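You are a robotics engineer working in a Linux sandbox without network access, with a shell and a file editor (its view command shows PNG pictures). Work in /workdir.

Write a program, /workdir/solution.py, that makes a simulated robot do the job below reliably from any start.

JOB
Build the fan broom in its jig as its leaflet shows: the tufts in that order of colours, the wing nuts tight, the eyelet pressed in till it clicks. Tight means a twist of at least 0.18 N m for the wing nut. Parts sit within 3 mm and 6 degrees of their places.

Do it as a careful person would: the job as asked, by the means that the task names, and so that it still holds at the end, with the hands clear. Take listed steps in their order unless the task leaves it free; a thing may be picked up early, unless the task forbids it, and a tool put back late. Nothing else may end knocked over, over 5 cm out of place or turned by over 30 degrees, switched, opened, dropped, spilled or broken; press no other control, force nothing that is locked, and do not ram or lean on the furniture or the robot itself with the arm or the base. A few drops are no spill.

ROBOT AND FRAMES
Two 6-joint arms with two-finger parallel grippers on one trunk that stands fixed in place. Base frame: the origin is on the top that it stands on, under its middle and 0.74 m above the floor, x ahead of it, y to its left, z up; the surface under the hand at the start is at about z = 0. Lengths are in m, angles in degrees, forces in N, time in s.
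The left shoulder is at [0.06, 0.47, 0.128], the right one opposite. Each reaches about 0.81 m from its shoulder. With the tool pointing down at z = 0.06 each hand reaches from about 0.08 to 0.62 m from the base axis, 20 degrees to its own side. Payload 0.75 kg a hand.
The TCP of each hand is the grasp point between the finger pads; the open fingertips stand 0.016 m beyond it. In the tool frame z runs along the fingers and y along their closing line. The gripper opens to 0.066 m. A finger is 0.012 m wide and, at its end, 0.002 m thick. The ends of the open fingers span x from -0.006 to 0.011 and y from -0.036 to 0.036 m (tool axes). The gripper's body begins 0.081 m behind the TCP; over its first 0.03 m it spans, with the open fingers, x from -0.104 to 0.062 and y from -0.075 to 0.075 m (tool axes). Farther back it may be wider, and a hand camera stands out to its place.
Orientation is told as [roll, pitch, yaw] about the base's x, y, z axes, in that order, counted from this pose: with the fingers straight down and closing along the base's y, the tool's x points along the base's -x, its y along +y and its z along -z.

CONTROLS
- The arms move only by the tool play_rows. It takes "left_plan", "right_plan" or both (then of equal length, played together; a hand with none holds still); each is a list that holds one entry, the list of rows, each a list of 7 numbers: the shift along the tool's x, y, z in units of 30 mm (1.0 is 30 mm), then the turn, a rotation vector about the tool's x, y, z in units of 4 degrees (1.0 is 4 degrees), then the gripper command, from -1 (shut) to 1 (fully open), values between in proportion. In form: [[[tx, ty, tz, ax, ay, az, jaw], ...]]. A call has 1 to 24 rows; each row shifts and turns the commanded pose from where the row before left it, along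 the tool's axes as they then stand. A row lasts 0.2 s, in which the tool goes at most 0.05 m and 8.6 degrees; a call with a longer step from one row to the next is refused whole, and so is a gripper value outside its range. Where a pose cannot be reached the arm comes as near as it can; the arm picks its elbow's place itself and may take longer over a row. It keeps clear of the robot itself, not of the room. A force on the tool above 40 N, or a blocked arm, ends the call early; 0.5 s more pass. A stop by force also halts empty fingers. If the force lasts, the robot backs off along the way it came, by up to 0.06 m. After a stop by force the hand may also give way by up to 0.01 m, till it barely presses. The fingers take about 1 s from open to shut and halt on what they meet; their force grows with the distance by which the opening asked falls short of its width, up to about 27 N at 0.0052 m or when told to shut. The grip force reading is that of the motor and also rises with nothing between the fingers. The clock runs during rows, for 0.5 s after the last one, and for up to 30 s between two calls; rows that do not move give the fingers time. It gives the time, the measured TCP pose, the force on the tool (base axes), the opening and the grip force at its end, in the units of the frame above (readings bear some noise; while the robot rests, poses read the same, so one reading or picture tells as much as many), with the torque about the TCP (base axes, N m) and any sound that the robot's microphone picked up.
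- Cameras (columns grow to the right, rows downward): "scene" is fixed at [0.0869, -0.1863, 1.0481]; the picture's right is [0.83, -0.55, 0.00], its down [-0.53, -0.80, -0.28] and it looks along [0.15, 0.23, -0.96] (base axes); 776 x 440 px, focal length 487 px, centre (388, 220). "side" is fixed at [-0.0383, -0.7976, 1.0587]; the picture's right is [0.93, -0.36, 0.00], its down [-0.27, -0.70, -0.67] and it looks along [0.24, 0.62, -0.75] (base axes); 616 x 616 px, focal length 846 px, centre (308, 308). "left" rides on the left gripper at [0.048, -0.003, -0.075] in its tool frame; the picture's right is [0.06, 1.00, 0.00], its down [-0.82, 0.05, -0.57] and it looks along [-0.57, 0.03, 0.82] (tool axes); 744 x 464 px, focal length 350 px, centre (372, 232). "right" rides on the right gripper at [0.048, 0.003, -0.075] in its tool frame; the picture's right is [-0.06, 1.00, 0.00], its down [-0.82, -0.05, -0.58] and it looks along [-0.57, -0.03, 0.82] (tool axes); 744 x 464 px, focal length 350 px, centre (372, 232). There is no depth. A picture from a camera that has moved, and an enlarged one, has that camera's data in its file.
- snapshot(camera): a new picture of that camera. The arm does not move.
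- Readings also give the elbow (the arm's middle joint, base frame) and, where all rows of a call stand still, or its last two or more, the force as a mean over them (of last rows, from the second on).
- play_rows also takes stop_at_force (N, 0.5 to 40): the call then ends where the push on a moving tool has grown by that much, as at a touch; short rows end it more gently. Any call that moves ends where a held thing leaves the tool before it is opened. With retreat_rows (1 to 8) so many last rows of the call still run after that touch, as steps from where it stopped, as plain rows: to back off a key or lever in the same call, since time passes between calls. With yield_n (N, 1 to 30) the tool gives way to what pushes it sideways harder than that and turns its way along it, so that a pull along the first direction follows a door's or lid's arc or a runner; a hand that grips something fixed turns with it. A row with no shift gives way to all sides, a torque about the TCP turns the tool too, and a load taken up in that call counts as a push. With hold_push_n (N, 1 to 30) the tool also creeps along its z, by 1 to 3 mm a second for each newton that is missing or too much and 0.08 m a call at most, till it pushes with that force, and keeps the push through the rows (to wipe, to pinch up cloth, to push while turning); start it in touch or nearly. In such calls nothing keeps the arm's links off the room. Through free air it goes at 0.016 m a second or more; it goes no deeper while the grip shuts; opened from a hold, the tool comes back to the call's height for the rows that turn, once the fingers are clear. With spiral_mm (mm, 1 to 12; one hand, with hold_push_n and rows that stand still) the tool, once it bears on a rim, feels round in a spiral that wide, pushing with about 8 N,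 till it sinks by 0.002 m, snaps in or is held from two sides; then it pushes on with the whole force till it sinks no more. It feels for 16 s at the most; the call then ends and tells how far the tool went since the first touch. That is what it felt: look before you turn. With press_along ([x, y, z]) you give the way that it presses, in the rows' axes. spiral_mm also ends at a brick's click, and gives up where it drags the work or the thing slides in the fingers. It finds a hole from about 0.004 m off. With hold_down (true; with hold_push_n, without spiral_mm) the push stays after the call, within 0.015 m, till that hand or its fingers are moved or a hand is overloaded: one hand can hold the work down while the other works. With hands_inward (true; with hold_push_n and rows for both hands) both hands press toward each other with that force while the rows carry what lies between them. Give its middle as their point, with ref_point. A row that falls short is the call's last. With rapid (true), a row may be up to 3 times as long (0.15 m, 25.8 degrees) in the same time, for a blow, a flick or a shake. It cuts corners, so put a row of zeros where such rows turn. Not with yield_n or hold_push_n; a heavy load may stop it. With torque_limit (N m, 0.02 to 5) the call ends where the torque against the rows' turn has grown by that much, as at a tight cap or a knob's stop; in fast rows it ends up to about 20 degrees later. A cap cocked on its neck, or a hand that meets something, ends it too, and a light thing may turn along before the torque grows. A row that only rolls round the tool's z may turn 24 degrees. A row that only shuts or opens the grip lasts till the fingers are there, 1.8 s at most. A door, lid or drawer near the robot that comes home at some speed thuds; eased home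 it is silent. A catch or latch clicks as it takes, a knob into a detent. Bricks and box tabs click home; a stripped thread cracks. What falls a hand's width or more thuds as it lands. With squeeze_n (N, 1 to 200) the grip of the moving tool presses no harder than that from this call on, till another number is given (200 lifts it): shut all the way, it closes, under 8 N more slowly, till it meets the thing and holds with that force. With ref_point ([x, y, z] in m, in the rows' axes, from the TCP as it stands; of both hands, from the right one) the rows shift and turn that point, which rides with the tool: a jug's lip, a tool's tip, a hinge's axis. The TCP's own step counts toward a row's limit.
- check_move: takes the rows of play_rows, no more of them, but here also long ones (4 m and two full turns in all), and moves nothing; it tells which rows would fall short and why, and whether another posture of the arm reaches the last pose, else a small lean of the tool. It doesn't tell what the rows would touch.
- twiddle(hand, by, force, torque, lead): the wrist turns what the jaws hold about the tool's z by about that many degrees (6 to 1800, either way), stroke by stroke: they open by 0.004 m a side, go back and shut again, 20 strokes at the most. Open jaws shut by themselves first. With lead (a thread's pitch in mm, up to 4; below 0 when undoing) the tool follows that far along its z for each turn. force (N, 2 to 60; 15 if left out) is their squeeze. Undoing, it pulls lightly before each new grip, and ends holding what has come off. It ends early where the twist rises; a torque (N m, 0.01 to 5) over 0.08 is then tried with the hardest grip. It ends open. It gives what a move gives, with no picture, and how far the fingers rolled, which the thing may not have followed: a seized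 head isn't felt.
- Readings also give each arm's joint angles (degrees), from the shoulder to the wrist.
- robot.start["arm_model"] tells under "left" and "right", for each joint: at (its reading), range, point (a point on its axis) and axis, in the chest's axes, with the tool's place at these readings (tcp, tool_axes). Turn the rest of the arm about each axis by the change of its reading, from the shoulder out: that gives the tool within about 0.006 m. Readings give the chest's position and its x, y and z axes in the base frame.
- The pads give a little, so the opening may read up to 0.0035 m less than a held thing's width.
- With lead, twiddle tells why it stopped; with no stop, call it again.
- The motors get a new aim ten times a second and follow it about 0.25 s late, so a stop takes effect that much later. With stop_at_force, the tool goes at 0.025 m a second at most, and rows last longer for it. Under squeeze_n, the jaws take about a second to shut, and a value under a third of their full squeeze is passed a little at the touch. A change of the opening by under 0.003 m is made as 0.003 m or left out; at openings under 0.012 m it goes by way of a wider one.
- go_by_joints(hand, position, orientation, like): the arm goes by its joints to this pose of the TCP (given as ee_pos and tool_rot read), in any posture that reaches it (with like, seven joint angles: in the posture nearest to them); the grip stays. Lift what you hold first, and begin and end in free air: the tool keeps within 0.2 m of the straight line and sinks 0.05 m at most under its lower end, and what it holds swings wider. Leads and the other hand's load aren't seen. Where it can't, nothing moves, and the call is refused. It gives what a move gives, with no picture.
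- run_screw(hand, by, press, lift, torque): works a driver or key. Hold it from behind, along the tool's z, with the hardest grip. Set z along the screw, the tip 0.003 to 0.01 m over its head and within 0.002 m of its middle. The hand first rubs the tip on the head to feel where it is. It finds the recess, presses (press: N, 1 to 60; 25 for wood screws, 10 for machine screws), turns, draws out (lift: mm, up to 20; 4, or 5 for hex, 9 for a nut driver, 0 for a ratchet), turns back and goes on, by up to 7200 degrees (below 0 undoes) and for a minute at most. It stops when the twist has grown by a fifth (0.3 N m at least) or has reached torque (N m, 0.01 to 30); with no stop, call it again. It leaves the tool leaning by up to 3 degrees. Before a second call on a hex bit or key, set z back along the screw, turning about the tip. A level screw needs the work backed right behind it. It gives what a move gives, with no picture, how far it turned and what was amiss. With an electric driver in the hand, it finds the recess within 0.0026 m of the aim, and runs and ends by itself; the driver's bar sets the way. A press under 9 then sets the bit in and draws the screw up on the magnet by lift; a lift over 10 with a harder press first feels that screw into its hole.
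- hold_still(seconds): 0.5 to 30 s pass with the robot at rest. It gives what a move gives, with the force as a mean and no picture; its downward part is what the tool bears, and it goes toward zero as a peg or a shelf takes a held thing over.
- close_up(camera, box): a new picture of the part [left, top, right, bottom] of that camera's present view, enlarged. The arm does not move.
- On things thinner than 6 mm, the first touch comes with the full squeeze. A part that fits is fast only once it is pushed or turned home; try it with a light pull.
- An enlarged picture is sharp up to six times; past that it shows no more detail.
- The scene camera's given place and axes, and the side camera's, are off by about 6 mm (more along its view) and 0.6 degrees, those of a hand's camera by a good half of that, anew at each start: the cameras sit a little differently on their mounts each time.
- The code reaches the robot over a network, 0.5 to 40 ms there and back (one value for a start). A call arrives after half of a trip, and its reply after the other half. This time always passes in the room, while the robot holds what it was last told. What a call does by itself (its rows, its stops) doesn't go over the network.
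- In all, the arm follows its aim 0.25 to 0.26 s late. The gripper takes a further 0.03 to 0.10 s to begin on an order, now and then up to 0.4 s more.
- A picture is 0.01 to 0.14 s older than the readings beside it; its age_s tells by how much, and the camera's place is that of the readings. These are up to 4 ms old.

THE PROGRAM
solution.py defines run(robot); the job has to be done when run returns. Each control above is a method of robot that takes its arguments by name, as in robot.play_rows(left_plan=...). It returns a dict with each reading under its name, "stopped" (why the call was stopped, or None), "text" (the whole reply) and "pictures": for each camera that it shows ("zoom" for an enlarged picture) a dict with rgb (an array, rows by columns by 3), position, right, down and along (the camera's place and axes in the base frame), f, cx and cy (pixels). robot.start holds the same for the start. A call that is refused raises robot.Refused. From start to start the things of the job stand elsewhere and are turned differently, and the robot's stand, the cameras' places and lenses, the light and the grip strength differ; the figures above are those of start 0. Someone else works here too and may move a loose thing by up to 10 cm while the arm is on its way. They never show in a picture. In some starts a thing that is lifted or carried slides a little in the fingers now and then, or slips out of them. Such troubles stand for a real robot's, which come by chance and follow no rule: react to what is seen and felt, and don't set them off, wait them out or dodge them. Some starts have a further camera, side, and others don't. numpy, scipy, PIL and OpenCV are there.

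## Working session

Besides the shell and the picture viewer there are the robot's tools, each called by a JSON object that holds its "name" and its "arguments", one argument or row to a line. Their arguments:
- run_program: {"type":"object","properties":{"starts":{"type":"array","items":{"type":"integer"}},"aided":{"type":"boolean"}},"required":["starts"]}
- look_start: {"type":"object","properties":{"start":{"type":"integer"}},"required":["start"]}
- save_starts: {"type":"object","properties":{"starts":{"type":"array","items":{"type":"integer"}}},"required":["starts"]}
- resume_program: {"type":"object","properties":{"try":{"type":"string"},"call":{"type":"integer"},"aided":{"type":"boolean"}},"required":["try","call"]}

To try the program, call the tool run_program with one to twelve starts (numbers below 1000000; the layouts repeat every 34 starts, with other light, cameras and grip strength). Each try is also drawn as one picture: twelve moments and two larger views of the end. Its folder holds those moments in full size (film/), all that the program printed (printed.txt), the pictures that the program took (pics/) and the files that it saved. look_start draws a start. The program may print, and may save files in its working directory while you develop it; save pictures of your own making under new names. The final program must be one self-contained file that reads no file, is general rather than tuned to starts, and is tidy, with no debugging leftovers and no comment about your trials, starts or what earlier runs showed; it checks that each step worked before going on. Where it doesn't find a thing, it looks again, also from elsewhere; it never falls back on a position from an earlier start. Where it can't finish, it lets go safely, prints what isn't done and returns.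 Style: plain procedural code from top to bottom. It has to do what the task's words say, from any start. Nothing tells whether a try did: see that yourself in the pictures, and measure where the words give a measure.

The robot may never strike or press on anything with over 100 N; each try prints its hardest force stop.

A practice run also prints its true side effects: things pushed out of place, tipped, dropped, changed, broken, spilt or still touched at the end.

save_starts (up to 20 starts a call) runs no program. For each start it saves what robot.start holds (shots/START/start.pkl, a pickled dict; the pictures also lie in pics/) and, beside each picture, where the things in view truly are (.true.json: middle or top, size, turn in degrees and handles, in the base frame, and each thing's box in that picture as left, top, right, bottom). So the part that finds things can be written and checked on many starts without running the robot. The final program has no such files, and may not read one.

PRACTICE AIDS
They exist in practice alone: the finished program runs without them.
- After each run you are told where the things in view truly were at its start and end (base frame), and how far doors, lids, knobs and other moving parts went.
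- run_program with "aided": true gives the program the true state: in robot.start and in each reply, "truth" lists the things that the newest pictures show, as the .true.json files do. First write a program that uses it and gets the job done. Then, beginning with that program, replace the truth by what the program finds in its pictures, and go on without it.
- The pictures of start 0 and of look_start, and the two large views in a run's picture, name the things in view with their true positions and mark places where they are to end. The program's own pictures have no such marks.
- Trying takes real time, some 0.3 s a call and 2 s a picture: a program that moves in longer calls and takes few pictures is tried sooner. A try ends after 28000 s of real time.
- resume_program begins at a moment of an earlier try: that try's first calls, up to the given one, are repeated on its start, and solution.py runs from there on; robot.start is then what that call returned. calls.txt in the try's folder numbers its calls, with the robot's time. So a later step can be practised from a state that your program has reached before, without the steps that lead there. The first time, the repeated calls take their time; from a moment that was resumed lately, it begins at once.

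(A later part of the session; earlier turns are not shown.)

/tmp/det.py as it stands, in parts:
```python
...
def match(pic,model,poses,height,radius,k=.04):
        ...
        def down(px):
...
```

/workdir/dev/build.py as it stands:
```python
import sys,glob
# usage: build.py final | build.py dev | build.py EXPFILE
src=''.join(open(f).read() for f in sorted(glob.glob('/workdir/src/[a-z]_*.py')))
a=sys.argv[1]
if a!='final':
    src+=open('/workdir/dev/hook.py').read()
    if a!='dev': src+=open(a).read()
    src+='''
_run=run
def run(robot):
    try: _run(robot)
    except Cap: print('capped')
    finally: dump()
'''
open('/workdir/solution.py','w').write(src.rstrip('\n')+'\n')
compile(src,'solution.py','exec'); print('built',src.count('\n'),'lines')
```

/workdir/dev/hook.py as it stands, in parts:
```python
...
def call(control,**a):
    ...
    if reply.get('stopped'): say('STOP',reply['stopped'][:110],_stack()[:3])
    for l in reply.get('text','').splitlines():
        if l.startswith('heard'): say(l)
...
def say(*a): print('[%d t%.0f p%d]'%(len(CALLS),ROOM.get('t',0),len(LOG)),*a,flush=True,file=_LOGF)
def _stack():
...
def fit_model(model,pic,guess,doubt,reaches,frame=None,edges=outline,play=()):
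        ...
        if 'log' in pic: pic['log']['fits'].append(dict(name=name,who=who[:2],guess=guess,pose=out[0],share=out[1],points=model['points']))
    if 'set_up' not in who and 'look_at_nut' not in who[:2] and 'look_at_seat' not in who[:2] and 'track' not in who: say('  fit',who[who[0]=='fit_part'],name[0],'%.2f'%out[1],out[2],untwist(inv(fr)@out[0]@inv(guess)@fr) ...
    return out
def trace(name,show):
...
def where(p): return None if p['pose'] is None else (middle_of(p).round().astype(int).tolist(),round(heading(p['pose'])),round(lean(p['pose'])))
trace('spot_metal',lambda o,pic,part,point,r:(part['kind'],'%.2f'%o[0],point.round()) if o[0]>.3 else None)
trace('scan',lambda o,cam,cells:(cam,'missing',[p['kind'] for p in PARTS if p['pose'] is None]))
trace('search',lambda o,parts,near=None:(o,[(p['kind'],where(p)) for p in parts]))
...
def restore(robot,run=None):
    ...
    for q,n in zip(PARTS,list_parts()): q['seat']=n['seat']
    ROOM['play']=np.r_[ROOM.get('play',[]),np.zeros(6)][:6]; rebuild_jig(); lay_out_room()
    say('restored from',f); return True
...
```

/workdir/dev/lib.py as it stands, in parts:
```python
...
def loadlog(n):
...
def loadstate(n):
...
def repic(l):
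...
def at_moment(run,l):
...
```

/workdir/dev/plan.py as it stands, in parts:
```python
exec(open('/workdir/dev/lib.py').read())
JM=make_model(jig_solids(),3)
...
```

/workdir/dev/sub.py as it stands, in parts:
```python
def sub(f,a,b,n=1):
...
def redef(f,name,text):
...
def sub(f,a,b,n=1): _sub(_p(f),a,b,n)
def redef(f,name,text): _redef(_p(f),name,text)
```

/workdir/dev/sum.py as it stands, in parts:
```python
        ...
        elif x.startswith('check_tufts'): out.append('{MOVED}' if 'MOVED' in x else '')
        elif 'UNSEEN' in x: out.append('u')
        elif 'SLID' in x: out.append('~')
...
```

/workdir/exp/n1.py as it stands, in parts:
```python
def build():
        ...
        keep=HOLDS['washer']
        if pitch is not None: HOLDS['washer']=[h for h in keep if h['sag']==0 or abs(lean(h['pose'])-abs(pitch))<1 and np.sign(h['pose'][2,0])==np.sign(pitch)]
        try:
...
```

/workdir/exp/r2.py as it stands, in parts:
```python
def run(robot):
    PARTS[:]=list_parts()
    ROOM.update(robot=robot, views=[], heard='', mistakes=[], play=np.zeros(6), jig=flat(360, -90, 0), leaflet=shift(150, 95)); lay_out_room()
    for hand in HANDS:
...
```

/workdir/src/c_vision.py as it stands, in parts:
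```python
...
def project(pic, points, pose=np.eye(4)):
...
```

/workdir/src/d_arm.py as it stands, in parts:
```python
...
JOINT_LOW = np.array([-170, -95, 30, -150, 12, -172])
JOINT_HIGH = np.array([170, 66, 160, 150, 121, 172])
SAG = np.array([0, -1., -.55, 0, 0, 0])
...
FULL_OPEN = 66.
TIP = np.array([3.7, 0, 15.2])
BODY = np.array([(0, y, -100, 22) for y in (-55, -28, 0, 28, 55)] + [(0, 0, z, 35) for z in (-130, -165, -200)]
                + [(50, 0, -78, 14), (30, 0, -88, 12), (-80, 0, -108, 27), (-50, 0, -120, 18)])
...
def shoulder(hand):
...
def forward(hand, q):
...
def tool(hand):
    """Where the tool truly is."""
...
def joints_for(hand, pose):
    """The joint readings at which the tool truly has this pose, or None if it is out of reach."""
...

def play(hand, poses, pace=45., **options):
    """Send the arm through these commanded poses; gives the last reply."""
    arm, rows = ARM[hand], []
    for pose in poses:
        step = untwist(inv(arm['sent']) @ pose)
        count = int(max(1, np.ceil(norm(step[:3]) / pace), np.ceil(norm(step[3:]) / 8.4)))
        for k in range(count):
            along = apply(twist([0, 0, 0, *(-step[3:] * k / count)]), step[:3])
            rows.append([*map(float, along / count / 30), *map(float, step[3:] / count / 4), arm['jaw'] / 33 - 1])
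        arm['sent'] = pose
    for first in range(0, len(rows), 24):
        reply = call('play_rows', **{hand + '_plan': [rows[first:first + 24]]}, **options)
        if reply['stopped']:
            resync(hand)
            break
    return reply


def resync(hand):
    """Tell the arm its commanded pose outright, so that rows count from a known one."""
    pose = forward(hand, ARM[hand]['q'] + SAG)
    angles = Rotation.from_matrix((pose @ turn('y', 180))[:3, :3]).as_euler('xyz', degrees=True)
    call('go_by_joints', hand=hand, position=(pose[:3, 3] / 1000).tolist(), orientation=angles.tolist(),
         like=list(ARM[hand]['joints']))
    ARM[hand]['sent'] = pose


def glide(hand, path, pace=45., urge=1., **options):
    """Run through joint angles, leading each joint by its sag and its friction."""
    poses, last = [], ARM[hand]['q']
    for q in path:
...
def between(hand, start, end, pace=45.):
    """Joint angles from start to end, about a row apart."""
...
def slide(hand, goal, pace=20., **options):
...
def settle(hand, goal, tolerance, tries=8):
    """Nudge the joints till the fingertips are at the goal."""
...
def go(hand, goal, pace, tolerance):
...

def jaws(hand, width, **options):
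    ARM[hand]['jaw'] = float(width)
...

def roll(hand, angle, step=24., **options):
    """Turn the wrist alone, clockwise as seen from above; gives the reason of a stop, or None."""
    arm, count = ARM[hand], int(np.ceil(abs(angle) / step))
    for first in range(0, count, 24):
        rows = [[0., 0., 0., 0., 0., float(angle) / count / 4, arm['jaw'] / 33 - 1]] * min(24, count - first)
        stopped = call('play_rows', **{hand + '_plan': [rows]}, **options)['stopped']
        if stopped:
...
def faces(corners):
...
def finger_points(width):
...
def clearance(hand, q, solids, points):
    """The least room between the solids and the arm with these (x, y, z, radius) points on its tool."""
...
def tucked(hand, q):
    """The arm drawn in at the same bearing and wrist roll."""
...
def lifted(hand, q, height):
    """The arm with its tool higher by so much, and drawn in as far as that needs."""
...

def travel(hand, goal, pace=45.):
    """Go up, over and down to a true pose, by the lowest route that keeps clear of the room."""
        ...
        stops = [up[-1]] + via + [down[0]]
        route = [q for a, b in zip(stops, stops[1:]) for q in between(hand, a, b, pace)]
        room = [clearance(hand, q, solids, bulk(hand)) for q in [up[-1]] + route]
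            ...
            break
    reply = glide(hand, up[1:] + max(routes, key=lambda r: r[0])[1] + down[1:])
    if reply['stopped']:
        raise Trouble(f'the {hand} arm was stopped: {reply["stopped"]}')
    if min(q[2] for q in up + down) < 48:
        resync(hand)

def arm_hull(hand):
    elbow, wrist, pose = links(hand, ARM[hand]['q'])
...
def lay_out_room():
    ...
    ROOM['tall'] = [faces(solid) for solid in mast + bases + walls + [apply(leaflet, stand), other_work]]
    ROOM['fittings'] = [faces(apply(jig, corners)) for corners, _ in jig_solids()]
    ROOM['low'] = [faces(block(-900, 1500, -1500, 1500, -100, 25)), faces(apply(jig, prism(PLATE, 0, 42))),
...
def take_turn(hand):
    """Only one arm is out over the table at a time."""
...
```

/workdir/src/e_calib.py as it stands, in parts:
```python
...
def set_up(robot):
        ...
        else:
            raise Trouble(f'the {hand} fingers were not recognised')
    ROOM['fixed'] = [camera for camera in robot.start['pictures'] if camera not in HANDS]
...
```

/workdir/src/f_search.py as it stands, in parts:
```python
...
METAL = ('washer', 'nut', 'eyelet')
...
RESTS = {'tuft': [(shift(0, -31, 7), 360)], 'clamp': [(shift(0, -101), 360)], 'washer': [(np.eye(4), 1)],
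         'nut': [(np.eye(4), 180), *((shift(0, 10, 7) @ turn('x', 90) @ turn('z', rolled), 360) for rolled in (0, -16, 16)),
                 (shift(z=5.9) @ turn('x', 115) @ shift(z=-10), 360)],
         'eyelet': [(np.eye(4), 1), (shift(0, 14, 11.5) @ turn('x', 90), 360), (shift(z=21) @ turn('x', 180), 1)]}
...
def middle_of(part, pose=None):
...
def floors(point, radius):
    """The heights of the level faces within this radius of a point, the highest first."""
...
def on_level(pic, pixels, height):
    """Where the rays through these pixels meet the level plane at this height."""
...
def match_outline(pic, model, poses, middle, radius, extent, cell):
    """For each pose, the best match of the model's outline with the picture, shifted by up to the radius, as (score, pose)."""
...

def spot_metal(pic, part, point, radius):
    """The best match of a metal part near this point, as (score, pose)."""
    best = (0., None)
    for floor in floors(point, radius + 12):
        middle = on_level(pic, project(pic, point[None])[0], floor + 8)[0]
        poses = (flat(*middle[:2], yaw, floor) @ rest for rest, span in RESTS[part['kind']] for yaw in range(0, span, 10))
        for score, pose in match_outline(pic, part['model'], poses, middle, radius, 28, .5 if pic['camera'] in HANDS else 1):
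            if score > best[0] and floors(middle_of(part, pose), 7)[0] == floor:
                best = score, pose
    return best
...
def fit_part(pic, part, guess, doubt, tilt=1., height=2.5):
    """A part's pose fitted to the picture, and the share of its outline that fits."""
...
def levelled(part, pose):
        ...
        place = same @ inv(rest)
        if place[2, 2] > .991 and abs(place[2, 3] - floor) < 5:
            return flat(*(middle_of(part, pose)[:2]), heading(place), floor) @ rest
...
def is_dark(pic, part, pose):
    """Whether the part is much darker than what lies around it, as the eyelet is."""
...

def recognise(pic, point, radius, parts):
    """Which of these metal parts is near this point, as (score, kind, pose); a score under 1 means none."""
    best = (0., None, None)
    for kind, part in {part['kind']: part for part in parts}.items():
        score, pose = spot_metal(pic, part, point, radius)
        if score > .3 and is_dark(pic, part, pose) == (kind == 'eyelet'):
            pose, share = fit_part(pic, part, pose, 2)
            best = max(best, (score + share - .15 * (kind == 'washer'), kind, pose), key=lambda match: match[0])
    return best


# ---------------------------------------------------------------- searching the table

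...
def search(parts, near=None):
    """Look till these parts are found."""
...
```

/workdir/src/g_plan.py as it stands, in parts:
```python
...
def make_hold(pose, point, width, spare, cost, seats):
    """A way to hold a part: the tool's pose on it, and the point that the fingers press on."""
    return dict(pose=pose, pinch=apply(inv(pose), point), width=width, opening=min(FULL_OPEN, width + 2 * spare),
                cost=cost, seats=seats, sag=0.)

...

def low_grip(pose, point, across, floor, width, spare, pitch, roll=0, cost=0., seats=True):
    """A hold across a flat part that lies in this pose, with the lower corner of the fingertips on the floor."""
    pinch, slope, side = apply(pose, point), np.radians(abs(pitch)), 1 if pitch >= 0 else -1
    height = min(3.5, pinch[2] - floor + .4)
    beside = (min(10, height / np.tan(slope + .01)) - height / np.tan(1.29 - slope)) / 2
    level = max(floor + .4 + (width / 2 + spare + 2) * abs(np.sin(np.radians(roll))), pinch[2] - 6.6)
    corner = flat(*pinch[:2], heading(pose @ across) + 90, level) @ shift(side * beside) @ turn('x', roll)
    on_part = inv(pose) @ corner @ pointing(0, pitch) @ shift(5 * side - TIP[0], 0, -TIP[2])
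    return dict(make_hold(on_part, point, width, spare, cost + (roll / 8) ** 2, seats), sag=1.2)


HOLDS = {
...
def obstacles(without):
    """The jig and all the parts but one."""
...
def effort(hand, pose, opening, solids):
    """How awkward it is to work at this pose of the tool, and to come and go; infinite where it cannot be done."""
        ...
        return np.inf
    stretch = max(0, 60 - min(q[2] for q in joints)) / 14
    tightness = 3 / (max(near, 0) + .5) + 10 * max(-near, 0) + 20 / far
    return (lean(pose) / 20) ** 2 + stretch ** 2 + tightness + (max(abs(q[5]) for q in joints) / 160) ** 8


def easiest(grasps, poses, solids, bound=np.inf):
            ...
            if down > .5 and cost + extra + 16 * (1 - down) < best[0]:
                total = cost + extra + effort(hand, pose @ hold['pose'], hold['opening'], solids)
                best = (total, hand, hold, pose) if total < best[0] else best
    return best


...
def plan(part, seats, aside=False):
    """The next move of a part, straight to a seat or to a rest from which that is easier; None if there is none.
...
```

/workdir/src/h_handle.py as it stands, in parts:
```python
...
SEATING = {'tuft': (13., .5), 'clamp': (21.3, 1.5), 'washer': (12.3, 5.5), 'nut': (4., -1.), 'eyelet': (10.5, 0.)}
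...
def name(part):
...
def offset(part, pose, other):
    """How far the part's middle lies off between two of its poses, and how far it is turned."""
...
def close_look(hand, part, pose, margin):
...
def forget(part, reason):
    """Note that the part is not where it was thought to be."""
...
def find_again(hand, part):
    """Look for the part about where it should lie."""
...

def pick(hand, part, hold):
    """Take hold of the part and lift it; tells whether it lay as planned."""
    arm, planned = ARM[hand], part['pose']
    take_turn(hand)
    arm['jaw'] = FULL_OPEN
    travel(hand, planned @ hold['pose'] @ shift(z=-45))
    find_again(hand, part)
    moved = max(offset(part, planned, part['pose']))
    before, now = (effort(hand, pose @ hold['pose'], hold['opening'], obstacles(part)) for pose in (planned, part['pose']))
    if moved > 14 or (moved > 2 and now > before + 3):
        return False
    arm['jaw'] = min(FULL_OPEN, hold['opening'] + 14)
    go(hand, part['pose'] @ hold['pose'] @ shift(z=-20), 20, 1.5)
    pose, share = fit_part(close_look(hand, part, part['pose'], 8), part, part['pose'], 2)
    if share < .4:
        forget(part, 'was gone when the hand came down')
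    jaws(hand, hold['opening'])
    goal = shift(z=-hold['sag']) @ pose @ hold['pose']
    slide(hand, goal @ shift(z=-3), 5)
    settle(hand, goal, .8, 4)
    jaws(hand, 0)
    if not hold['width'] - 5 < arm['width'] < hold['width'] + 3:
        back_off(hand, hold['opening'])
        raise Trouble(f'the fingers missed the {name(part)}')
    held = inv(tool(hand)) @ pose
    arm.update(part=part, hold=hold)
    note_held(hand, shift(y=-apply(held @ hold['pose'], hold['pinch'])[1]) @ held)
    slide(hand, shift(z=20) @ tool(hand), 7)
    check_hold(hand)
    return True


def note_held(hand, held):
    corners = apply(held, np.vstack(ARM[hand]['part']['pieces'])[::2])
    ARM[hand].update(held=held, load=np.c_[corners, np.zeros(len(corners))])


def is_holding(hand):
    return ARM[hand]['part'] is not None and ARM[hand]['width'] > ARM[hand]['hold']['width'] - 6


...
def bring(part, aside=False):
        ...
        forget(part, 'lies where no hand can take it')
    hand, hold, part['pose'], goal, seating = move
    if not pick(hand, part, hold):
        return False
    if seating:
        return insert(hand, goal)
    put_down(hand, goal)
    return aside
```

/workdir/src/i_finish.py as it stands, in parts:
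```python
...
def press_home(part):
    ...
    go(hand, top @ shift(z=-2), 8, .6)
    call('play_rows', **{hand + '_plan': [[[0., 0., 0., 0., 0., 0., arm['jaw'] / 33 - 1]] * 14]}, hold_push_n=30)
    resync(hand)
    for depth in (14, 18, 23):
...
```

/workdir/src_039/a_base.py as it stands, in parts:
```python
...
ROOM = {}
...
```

```bash
cd /workdir; cat > /tmp/e2.py <<'EOF'
import sys; sys.path.insert(0,'/workdir/dev')
from sub import sub, redef
redef('f_search','spot_metal','''def spot_metal(pic, part, point, radius):
    """The best match of a metal part near this point in each of its rests, as (score, pose)."""
    for floor, (rest, span) in itertools.product(floors(point, radius + 12), RESTS[part['kind']]):
        middle = on_level(pic, project(pic, point[None])[0], floor + 8)[0]
        poses = (flat(*middle[:2], yaw, floor) @ rest for yaw in range(0, span, 10))
        matches = match_outline(pic, part['model'], poses, middle, radius, 28, .5 if pic['camera'] in HANDS else 1)
        yield max((match for match in matches if floors(middle_of(part, match[1]), 7)[0] == floor),
                  key=lambda match: match[0], default=(0., None))
''')
redef('f_search','recognise','''def recognise(pic, point, radius, parts):
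    """Which of these metal parts is near this point, as (score, kind, pose); a score under 1 means none."""
    best = (0., None, None)
    for kind, part in {part['kind']: part for part in parts}.items():
        matches = list(spot_metal(pic, part, point, radius))
        top = max(score for score, _ in matches)
        for score, pose in matches:
            if score > max(.3, top - .15) and is_dark(pic, part, pose) == (kind == 'eyelet'):
                pose, share = fit_part(pic, part, pose, 2)
                best = max(best, (top + share - .15 * (kind == 'washer'), kind, pose), key=lambda match: match[0])
    return best
''')
sub('f_search','abs(place[2, 3] - floor) < 5','abs(place[2, 3] - floor) < 8')
sub('dev/hook.py',"trace('spot_metal',lambda o,pic,part,point,r:(part['kind'],'%.2f'%o[0],point.round()) if o[0]>.3 else None)\n","trace('recognise',lambda o,pic,point,r,parts:(o[1],'%.2f'%o[0],point.round()) if o[0]>.6 else None)\n")
sub('dev/hook.py',"and 'track' not in who:","and 'track' not in who and 'recognise' not in who:")
sub('dev/hook.py',"    for l in reply.get('text','').splitlines():","    for k in reply:\n        if 'out of reach' in k: say('SHORT',k[:5],str(reply[k])[:90],_stack()[:5])\n    for l in reply.get('text','').splitlines():")
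sub('dev/sum.py',"        elif 'UNSEEN' in x","        elif x.startswith('SHORT'): out.append('#')\n        elif 'UNSEEN' in x")
# ---- arm
redef('d_arm','play','''def play(hand, poses, pace=45., **options):
    """Send the arm through these commanded poses; gives why it did not get through, or None."""
    arm, rows = ARM[hand], []
    for pose in poses:
        step = untwist(inv(arm['sent']) @ pose)
        count = int(max(1, np.ceil(norm(step[:3]) / pace), np.ceil(norm(step[3:]) / 8.4)))
        for k in range(count):
            along = apply(twist([0, 0, 0, *(-step[3:] * k / count)]), step[:3])
            rows.append(row(hand, np.r_[along, step[3:]] / count))
        arm['sent'] = pose
    return play_rows(hand, rows, **options)


def row(hand, step):
    return [*map(float, step[:3] / 30), *map(float, step[3:] / 4), ARM[hand]['jaw'] / 33 - 1]


def play_rows(hand, rows, **options):
    """Play rows that end at the pose noted as sent; gives why the arm did not get there, or None."""
    arm, reason = ARM[hand], None
    for first in range(0, len(rows), 24):
        reply = call('play_rows', **{hand + '_plan': [rows[first:first + 24]]}, **options)
        reason = reply['stopped'] or next((key for key in reply if key.startswith(hand + ' hand out of reach')), None)
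        if reason:
            break
    miss = untwist(inv(arm['sent']) @ forward(hand, arm['q'] + SAG))
    if reason or norm(miss[:3]) > 25 or norm(miss[3:]) > 6:
        resync(hand)
    return reason
''')
redef('d_arm','resync','''def resync(hand):
    """Tell the arm its commanded pose outright, so that rows count from a known one."""
    for height in (0, 4, 12):
        pose = ARM[hand]['sent'] = shift(z=height) @ forward(hand, ARM[hand]['q'] + SAG)
        angles = Rotation.from_matrix((pose @ turn('y', 180))[:3, :3]).as_euler('xyz', degrees=True)
        try:
            call('go_by_joints', hand=hand, position=(pose[:3, 3] / 1000).tolist(), orientation=angles.tolist(),
                 like=list(ARM[hand]['joints']))
            return
        except Trouble:
            continue
''')
redef('d_arm','roll','''def roll(hand, angle, step=24., **options):
    """Turn the wrist alone, clockwise as seen from above; gives the reason of a stop, or None."""
    count = int(np.ceil(abs(angle) / step))
    ARM[hand]['sent'] = ARM[hand]['sent'] @ turn('z', angle)
    return play_rows(hand, [row(hand, np.array([0, 0, 0, 0, 0, angle / count]))] * count, **options)
''')
sub('d_arm','''def jaws(hand''','''def touch_down(hand, goal):
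    """Go down to a pose and a little beyond it, till something stops the fingers."""
    for depth in (1, 3, 5):
        slide(hand, shift(z=-depth) @ goal)
        if apply(tool(hand), TIP)[2] > apply(goal, TIP)[2] - depth + 1:
            break


def relax(hand):
    """Stay in place without pressing on anything."""
    glide(hand, [ARM[hand]['q']])


def jaws(hand''')
sub('d_arm','''    reply = glide(hand, up[1:] + max(routes, key=lambda r: r[0])[1] + down[1:])
    if reply['stopped']:
        raise Trouble(f'the {hand} arm was stopped: {reply["stopped"]}')
''','''    reason = glide(hand, up[1:] + max(routes, key=lambda r: r[0])[1] + down[1:])
    if reason and tries > 1 and 'out of reach' in reason:
        return travel(hand, goal, tries - 1)
    if reason:
        raise Trouble(f'the {hand} arm did not get there: {reason}')
''')
sub('d_arm','def travel(hand, goal, pace=45.):','def travel(hand, goal, tries=2):')
sub('d_arm','between(hand, a, b, pace)]','between(hand, a, b)]')
sub('d_arm','''def arm_hull(hand):''','''def is_allowed(hand, q):
    """Whether the robot lets the arm take this posture; near its own body it has to be asked."""
    if clearance(hand, q, ROOM['body'], np.vstack([BODY, finger_points(FULL_OPEN)])) > 18:
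        return True
    stops = [ARM[hand]['q'], tucked(hand, ARM[hand]['q']), tucked(hand, q), lifted(hand, q, 90), q]
    poses = [ARM[hand]['sent']] + [forward(hand, a + (b - a) * k / 4) for a, b in zip(stops, stops[1:]) for k in range(1, 5)]
    rows = [row(hand, untwist(inv(a) @ b)) for a, b in zip(poses, poses[1:])]
    return 'fall short' not in call('check_move', **{hand + '_plan': [rows]})['text']


def arm_hull(hand):''')
sub('d_arm','''    ROOM['fittings'] =''','''    ROOM['body'] = [faces(solid) for solid in mast + [lathed([(132, 0), (96, 175)], shoulder(hand)[:2]) for hand in HANDS]]
    ROOM['fittings'] =''')
sub('i_finish','''    call('play_rows', **{hand + '_plan': [[[0., 0., 0., 0., 0., 0., arm['jaw'] / 33 - 1]] * 14]}, hold_push_n=30)
''','''    play_rows(hand, [row(hand, np.zeros(6))] * 14, hold_push_n=30)
''')
# ---- plan
sub('g_plan','cost=cost, seats=seats, sag=0.)','cost=cost, seats=seats, touches=False)')
redef('g_plan','low_grip','''def low_grip(pose, point, across, floor, width, spare, pitch, roll=0, cost=0., seats=True):
    """A hold across a flat part that lies in this pose, with the lower corner of the fingertips on or near the floor."""
    pinch, slope, side = apply(pose, point), np.radians(abs(pitch)), 1 if pitch >= 0 else -1
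    lowest = pinch[2] - abs((pose @ across)[2, 0]) * width / 2 - 5.5
    height = min(3.5, pinch[2] - floor + .4)
    beside = (min(10, height / np.tan(slope + .01)) - height / np.tan(1.29 - slope)) / 2
    level = max(floor + .4 + (width / 2 + spare + 2) * abs(np.sin(np.radians(roll))), lowest)
    corner = flat(*pinch[:2], heading(pose @ across) + 90, level) @ shift(side * beside) @ turn('x', roll)
    on_part = inv(pose) @ corner @ pointing(0, pitch) @ shift(5 * side - TIP[0], 0, -TIP[2])
    return dict(make_hold(on_part, point, width, spare, cost + (roll / 8) ** 2, seats), touches=lowest < floor + .4)
''')
sub('g_plan','''    stretch = max(0''','''    if (np.minimum(joints - JOINT_LOW, JOINT_HIGH - joints)[:, [0, 3, 4, 5]] < 3).any() or max(q[2] for q in joints) > 158:
        return np.inf
    stretch = max(0''')
sub('g_plan','''                total = cost + extra + effort(hand, pose @ hold['pose'], hold['opening'], solids)
                best = (total, hand, hold, pose) if total < best[0] else best
''','''                total = cost + extra + effort(hand, pose @ hold['pose'], hold['opening'], solids)
                if total < best[0] and is_allowed(hand, joints_for(hand, pose @ hold['pose'])):
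                    best = total, hand, hold, pose
''')
sub('g_plan','''    return (lean(pose) / 20) ** 2 + stretch ** 2 + tightness + (max(abs(q[5]) for q in joints) / 160) ** 8
''','''    misses = sum(who == hand and norm(untwist(inv(pose) @ missed)) < 12 for who, missed in ROOM['misses'])
    return (lean(pose) / 20) ** 2 + stretch ** 2 + tightness + (max(abs(q[5]) for q in joints) / 160) ** 8 + 6 * misses
''')
sub('e_calib',"mistakes=[], play","mistakes=[], misses=[], play")
# ---- pick
redef('h_handle','pick','''def pick(hand, part, hold):
    """Take hold of the part and lift it; tells whether it lay as planned."""
    arm, planned = ARM[hand], part['pose']
    take_turn(hand)
    arm['jaw'] = FULL_OPEN
    travel(hand, planned @ hold['pose'] @ shift(z=-45))
    find_again(hand, part)
    moved = max(offset(part, planned, part['pose']))
    before, now = (effort(hand, pose @ hold['pose'], hold['opening'], obstacles(part)) for pose in (planned, part['pose']))
    if moved > 14 or (moved > 3 and now > before + 3):
        return False
    arm['jaw'] = min(FULL_OPEN, hold['opening'] + 14)
    go(hand, part['pose'] @ hold['pose'] @ shift(z=-20), 20, 1.5)
    pose, share = fit_part(close_look(hand, part, part['pose'], 8), part, part['pose'], 2)
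    if share < .4:
        forget(part, 'was gone when the hand came down')
    if not close_on(hand, pose @ hold['pose'], hold):
        back_off(hand, hold['opening'])
        raise Trouble(f'the fingers missed the {name(part)}')
    held = inv(tool(hand)) @ pose
    arm.update(part=part, hold=hold)
    note_held(hand, shift(y=-apply(held @ hold['pose'], hold['pinch'])[1]) @ held)
    slide(hand, shift(z=20) @ tool(hand), 7)
    check_hold(hand)
    return True


def close_on(hand, goal, hold):
    """Bring the fingers round a part and shut them; tells whether they hold it."""
    jaws(hand, hold['opening'])
    poised = shift(z=2.5 * hold['touches']) @ goal
    slide(hand, poised @ shift(z=-3), 5)
    settle(hand, poised, .8, 3)
    if hold['touches']:
        touch_down(hand, goal)
    relax(hand)
    if apply(tool(hand), TIP)[2] > apply(goal, TIP)[2] + 4.5:
        return False
    jaws(hand, 0)
    return hold['width'] - 5 < ARM[hand]['width'] < hold['width'] + 3
''')
sub('h_handle','''    if not pick(hand, part, hold):
        return False
''','''    try:
        if not pick(hand, part, hold):
            return False
    except Trouble:
        ROOM['misses'].append((hand, start @ hold['pose']))
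        raise
''')
sub('h_handle',"    hand, hold, part['pose'], goal, seating = move\n","    hand, hold, start, goal, seating = move\n    part['pose'] = start\n")
EOF
python3 /tmp/e2.py; grep -n "reply\b\|\['stopped'\]" src/[e-i]*.py; sed -i "s/h\['sag'\]==0/not h['touches']/" exp/n1.py; dev/py <<'EOF'
for st,idx in ((8,(22,23,37,38)),(32,(31,33,36)),(21,(29,30,31,32)),(14,(25,26,27,30,38,39,40)),(11,(32,33,34,35))):
    run=(40,st); loadstate(run); L=loadlog(run)
    for i in idx:
        l=L[i]; at_moment(run,l); pic=repic(l); part=[p for p in PARTS if p['kind']=='nut'][0]
        if not l['fits']: continue
        pt=middle_of(part,l['fits'][0]['guess']); t=time.process_time(); s,k,P=recognise(pic,pt,16,[part])
        print(st,i,'old %.2f'%l['fits'][0]['share'],l['fits'][0]['pose'][2,:3].round(2),'new %.2f'%s,P[2,:3].round(2) if P is not None else None,'%.1fs'%(time.process_time()-t))
EOF
```

```text
src/e_calib.py:39:    reply = call('snapshot', camera=camera) if box is None else call('close_up', camera=camera, box=box)
src/e_calib.py:40:    return prepare(camera, next(iter(reply['pictures'].values())))
8 22 old 0.43 [ 0.25  0.97 -0.  ] new 1.48 [0.   1.   0.01] 1.5s
8 23 old 0.49 [ 0.24  0.97 -0.  ] new 1.53 [0.01 1.   0.01] 1.5s
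8 37 old 0.49 [ 0.24  0.97 -0.01] new 1.71 [0.   1.   0.01] 1.5s
8 38 old 0.54 [ 0.24  0.97 -0.02] new 1.68 [0.   1.   0.01] 1.5s
32 31 old 0.45 [-0.24  0.97 -0.  ] new 1.63 [0.   1.   0.01] 1.4s
32 33 old 0.89 [-0.    0.91 -0.42] new 1.54 [-0.    0.91 -0.42] 1.5s
32 36 old 0.88 [-0.28  0.96  0.01] new 1.58 [-0.27  0.96  0.01] 1.6s
21 29 old 0.60 [0.25 0.97 0.  ] new 1.44 [ 0.  1. -0.] 1.6s
21 30 old 0.95 [ 0.  1. -0.] new 1.60 [ 0.  1. -0.] 1.5s
21 31 old 0.55 [ 0.24  0.97 -0.01] new 1.52 [ 0.  1. -0.] 1.6s
21 32 old 0.60 [ 0.25  0.97 -0.  ] new 1.53 [ 0.  1. -0.] 1.5s
14 25 old 0.87 [0. 1. 0.] new 1.54 [0. 1. 0.] 2.9s
14 26 old 0.47 [-0.24  0.97 -0.01] new 1.60 [0. 1. 0.] 2.8s
14 27 old 0.86 [0.01 1.   0.  ] new 1.52 [0.01 1.   0.  ] 2.9s
14 30 old 0.35 [ 0.01  1.   -0.01] new 1.43 [-0.    0.9  -0.43] 1.6s
14 38 old 0.90 [-0.28  0.96 -0.  ] new 1.54 [-0.28  0.96 -0.  ] 1.5s
14 39 old 0.42 [-0.02  1.   -0.01] new 1.54 [-0.28  0.96 -0.  ] 1.6s
14 40 old 0.86 [-0.27  0.96 -0.  ] new 1.49 [-0.27  0.96 -0.  ] 1.5s
11 32 old 0.36 [-0.03  1.    0.  ] new 1.54 [-0.27  0.96  0.  ] 1.6s
11 33 old 0.84 [-0.27  0.96  0.  ] new 1.50 [-0.27  0.96  0.  ] 1.5s
11 34 old 0.43 [-0.02  1.   -0.01] new 1.55 [-0.27  0.96  0.  ] 1.5s
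11 35 old 0.85 [-0.27  0.96  0.  ] new 1.51 [-0.27  0.96  0.  ] 1.5s
```

```bash
cd /workdir; cat > /tmp/e3.py <<'EOF'
import sys; sys.path.insert(0,'/workdir/dev')
from sub import sub, redef
redef('h_handle','bring','''def bring(part, aside=False):
    """One move of a part, to its seat or to a better place on the table; tells whether that was all that is needed."""
    if part['pose'] is None and not search([part], part['last']):
        raise Trouble(f'the {name(part)} was not found')
    release = shift(z=SEATING[part['kind']][1]) @ ROOM['jig'] @ part['seat']
    seats = [release @ turn('z', angle) for angle in range(0, 360, 15 if part['kind'] in METAL else 360)]
    move = plan(part, seats, aside)
    if move is None:
        ROOM['mistakes'].append((part['kind'], middle_of(part)))
        forget(part, 'lies where no hand can take it')
    hand, hold, part['pose'], goal, seating = move
    working_at = part['pose']
    try:
        if not pick(hand, part, hold):
            return False
        working_at = goal
        if seating:
            return insert(hand, goal)
        put_down(hand, goal)
        return aside
    except Trouble:
        ROOM['misses'].append((hand, working_at @ hold['pose']))
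        raise
''')
EOF
python3 /tmp/e3.py; echo "is_allowed=lambda *a: True
ROOM.setdefault('misses',[])" >> dev/lib.py; sed -i "s/^    ROOM\['play'\]=np.r_/    ROOM.setdefault('misses',[]); ROOM['play']=np.r_/" dev/hook.py; MAX=700 python3 dev/sum.py 39
```

```text
== 2 S BL@22+ YL@35+ YL@48+ RL@61+ RL@74+ GL@87+ GL@100+ cR@113{a pose is out of reach} cR@116{a pose is out of reach} cR@119{a pose is out of reach} cR@122{a pose is out of reach} cR@125{a pose is out of reach}{capped} real 490 s
== 3 S BL@25+ YL@38+ YL@51+ RL@64+ RL@77+ GL@90+ GL@103~+ cR@116+ wR@130+ wR@144+ wR@158{washer was not seen in its seat}S{no hold on washer is within reach}{capped} real 609 s
== 5 S BL@24+ YL@37+ YL@50+ RL@63+ RL@76+ GL@89+ GL@102+ cR@115{a pose is out of reach} cR@118{a pose is out of reach}{right arm was stopped: stopped in row 5 (r}S cR@122{a pose is out of reach}{right arm was stopped: stopped in row 5 (r}S cR@126{a pose is out of reach} cR@129{a pose is out of reach}{capped} real 496 s
== 8 S BL@22+ YL@35+ YL@48+ RL@61+ RL@74+ GL@87+ GL@100- GR@113+ cR@126+ wR@140+ wR@154+ wR@168~+ nr(16)@182{fingers missed nut} nr(16)@184{nut was not where it had been seen}S nr(16)@200{nut was not where it had been seen}S{no hold on nut is within reach}{capped} real 824 s
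== 11 S nl(21)@27 BL@32+ YL@45+ YL@58+ RL@71+ RL@84+ GL@97+ GR@110+ cR@123+ wR@137+ wR@151+ wR@165~x{washer was not seen in its seat}S{no hold on washer is within reach}{capped} real 705 s
== 14 S Yl@25 BL@30+ YL@43+ YL@56+ RL@69~+ RL@82+ GL@95+ GL@108+ cR@121+ wR@135+ wR@149+ wR@163+ nr(108)@177{nut was not where it had been seen}S nr(17)@213{nut was not where it had been seen}S{no hold on nut is within reach}{capped} real 857 s
== 17 S Gl@25 BL@30+ YL@43+ YR@56+ RL@69+ RL@82x+ GL@103+ GR@116+ cR@129+ wR@143- wR@157? wr(109)@158 wr(101)@163 wr(101)@168{capped} real 607 s
== 29 S nl(19)@35 BL@40+ YL@53+ YL@66+ RL@79+ RL@92? RL@93+ GL@106+ GL@119- GL@132+ cr@145 cL@150+ wR@164~+ wR@178+ wR@192+ nL@206+T nr(107)@224{nut was gone when hand came down}S nr(22)@247? nr(23)@248{nut was not where it had been seen}S nr(109)@260{nut was gone when hand came down}S nr(110)@273{nut was gone when hand came down}S nr(110)@284 nr(16)@289<thud,><thud>{right arm was stopped: stopped in row 14 (}{capped} real 1325 s
```

```bash
cd /workdir; python3 dev/build.py dev
```

```text
built 2123 lines
```

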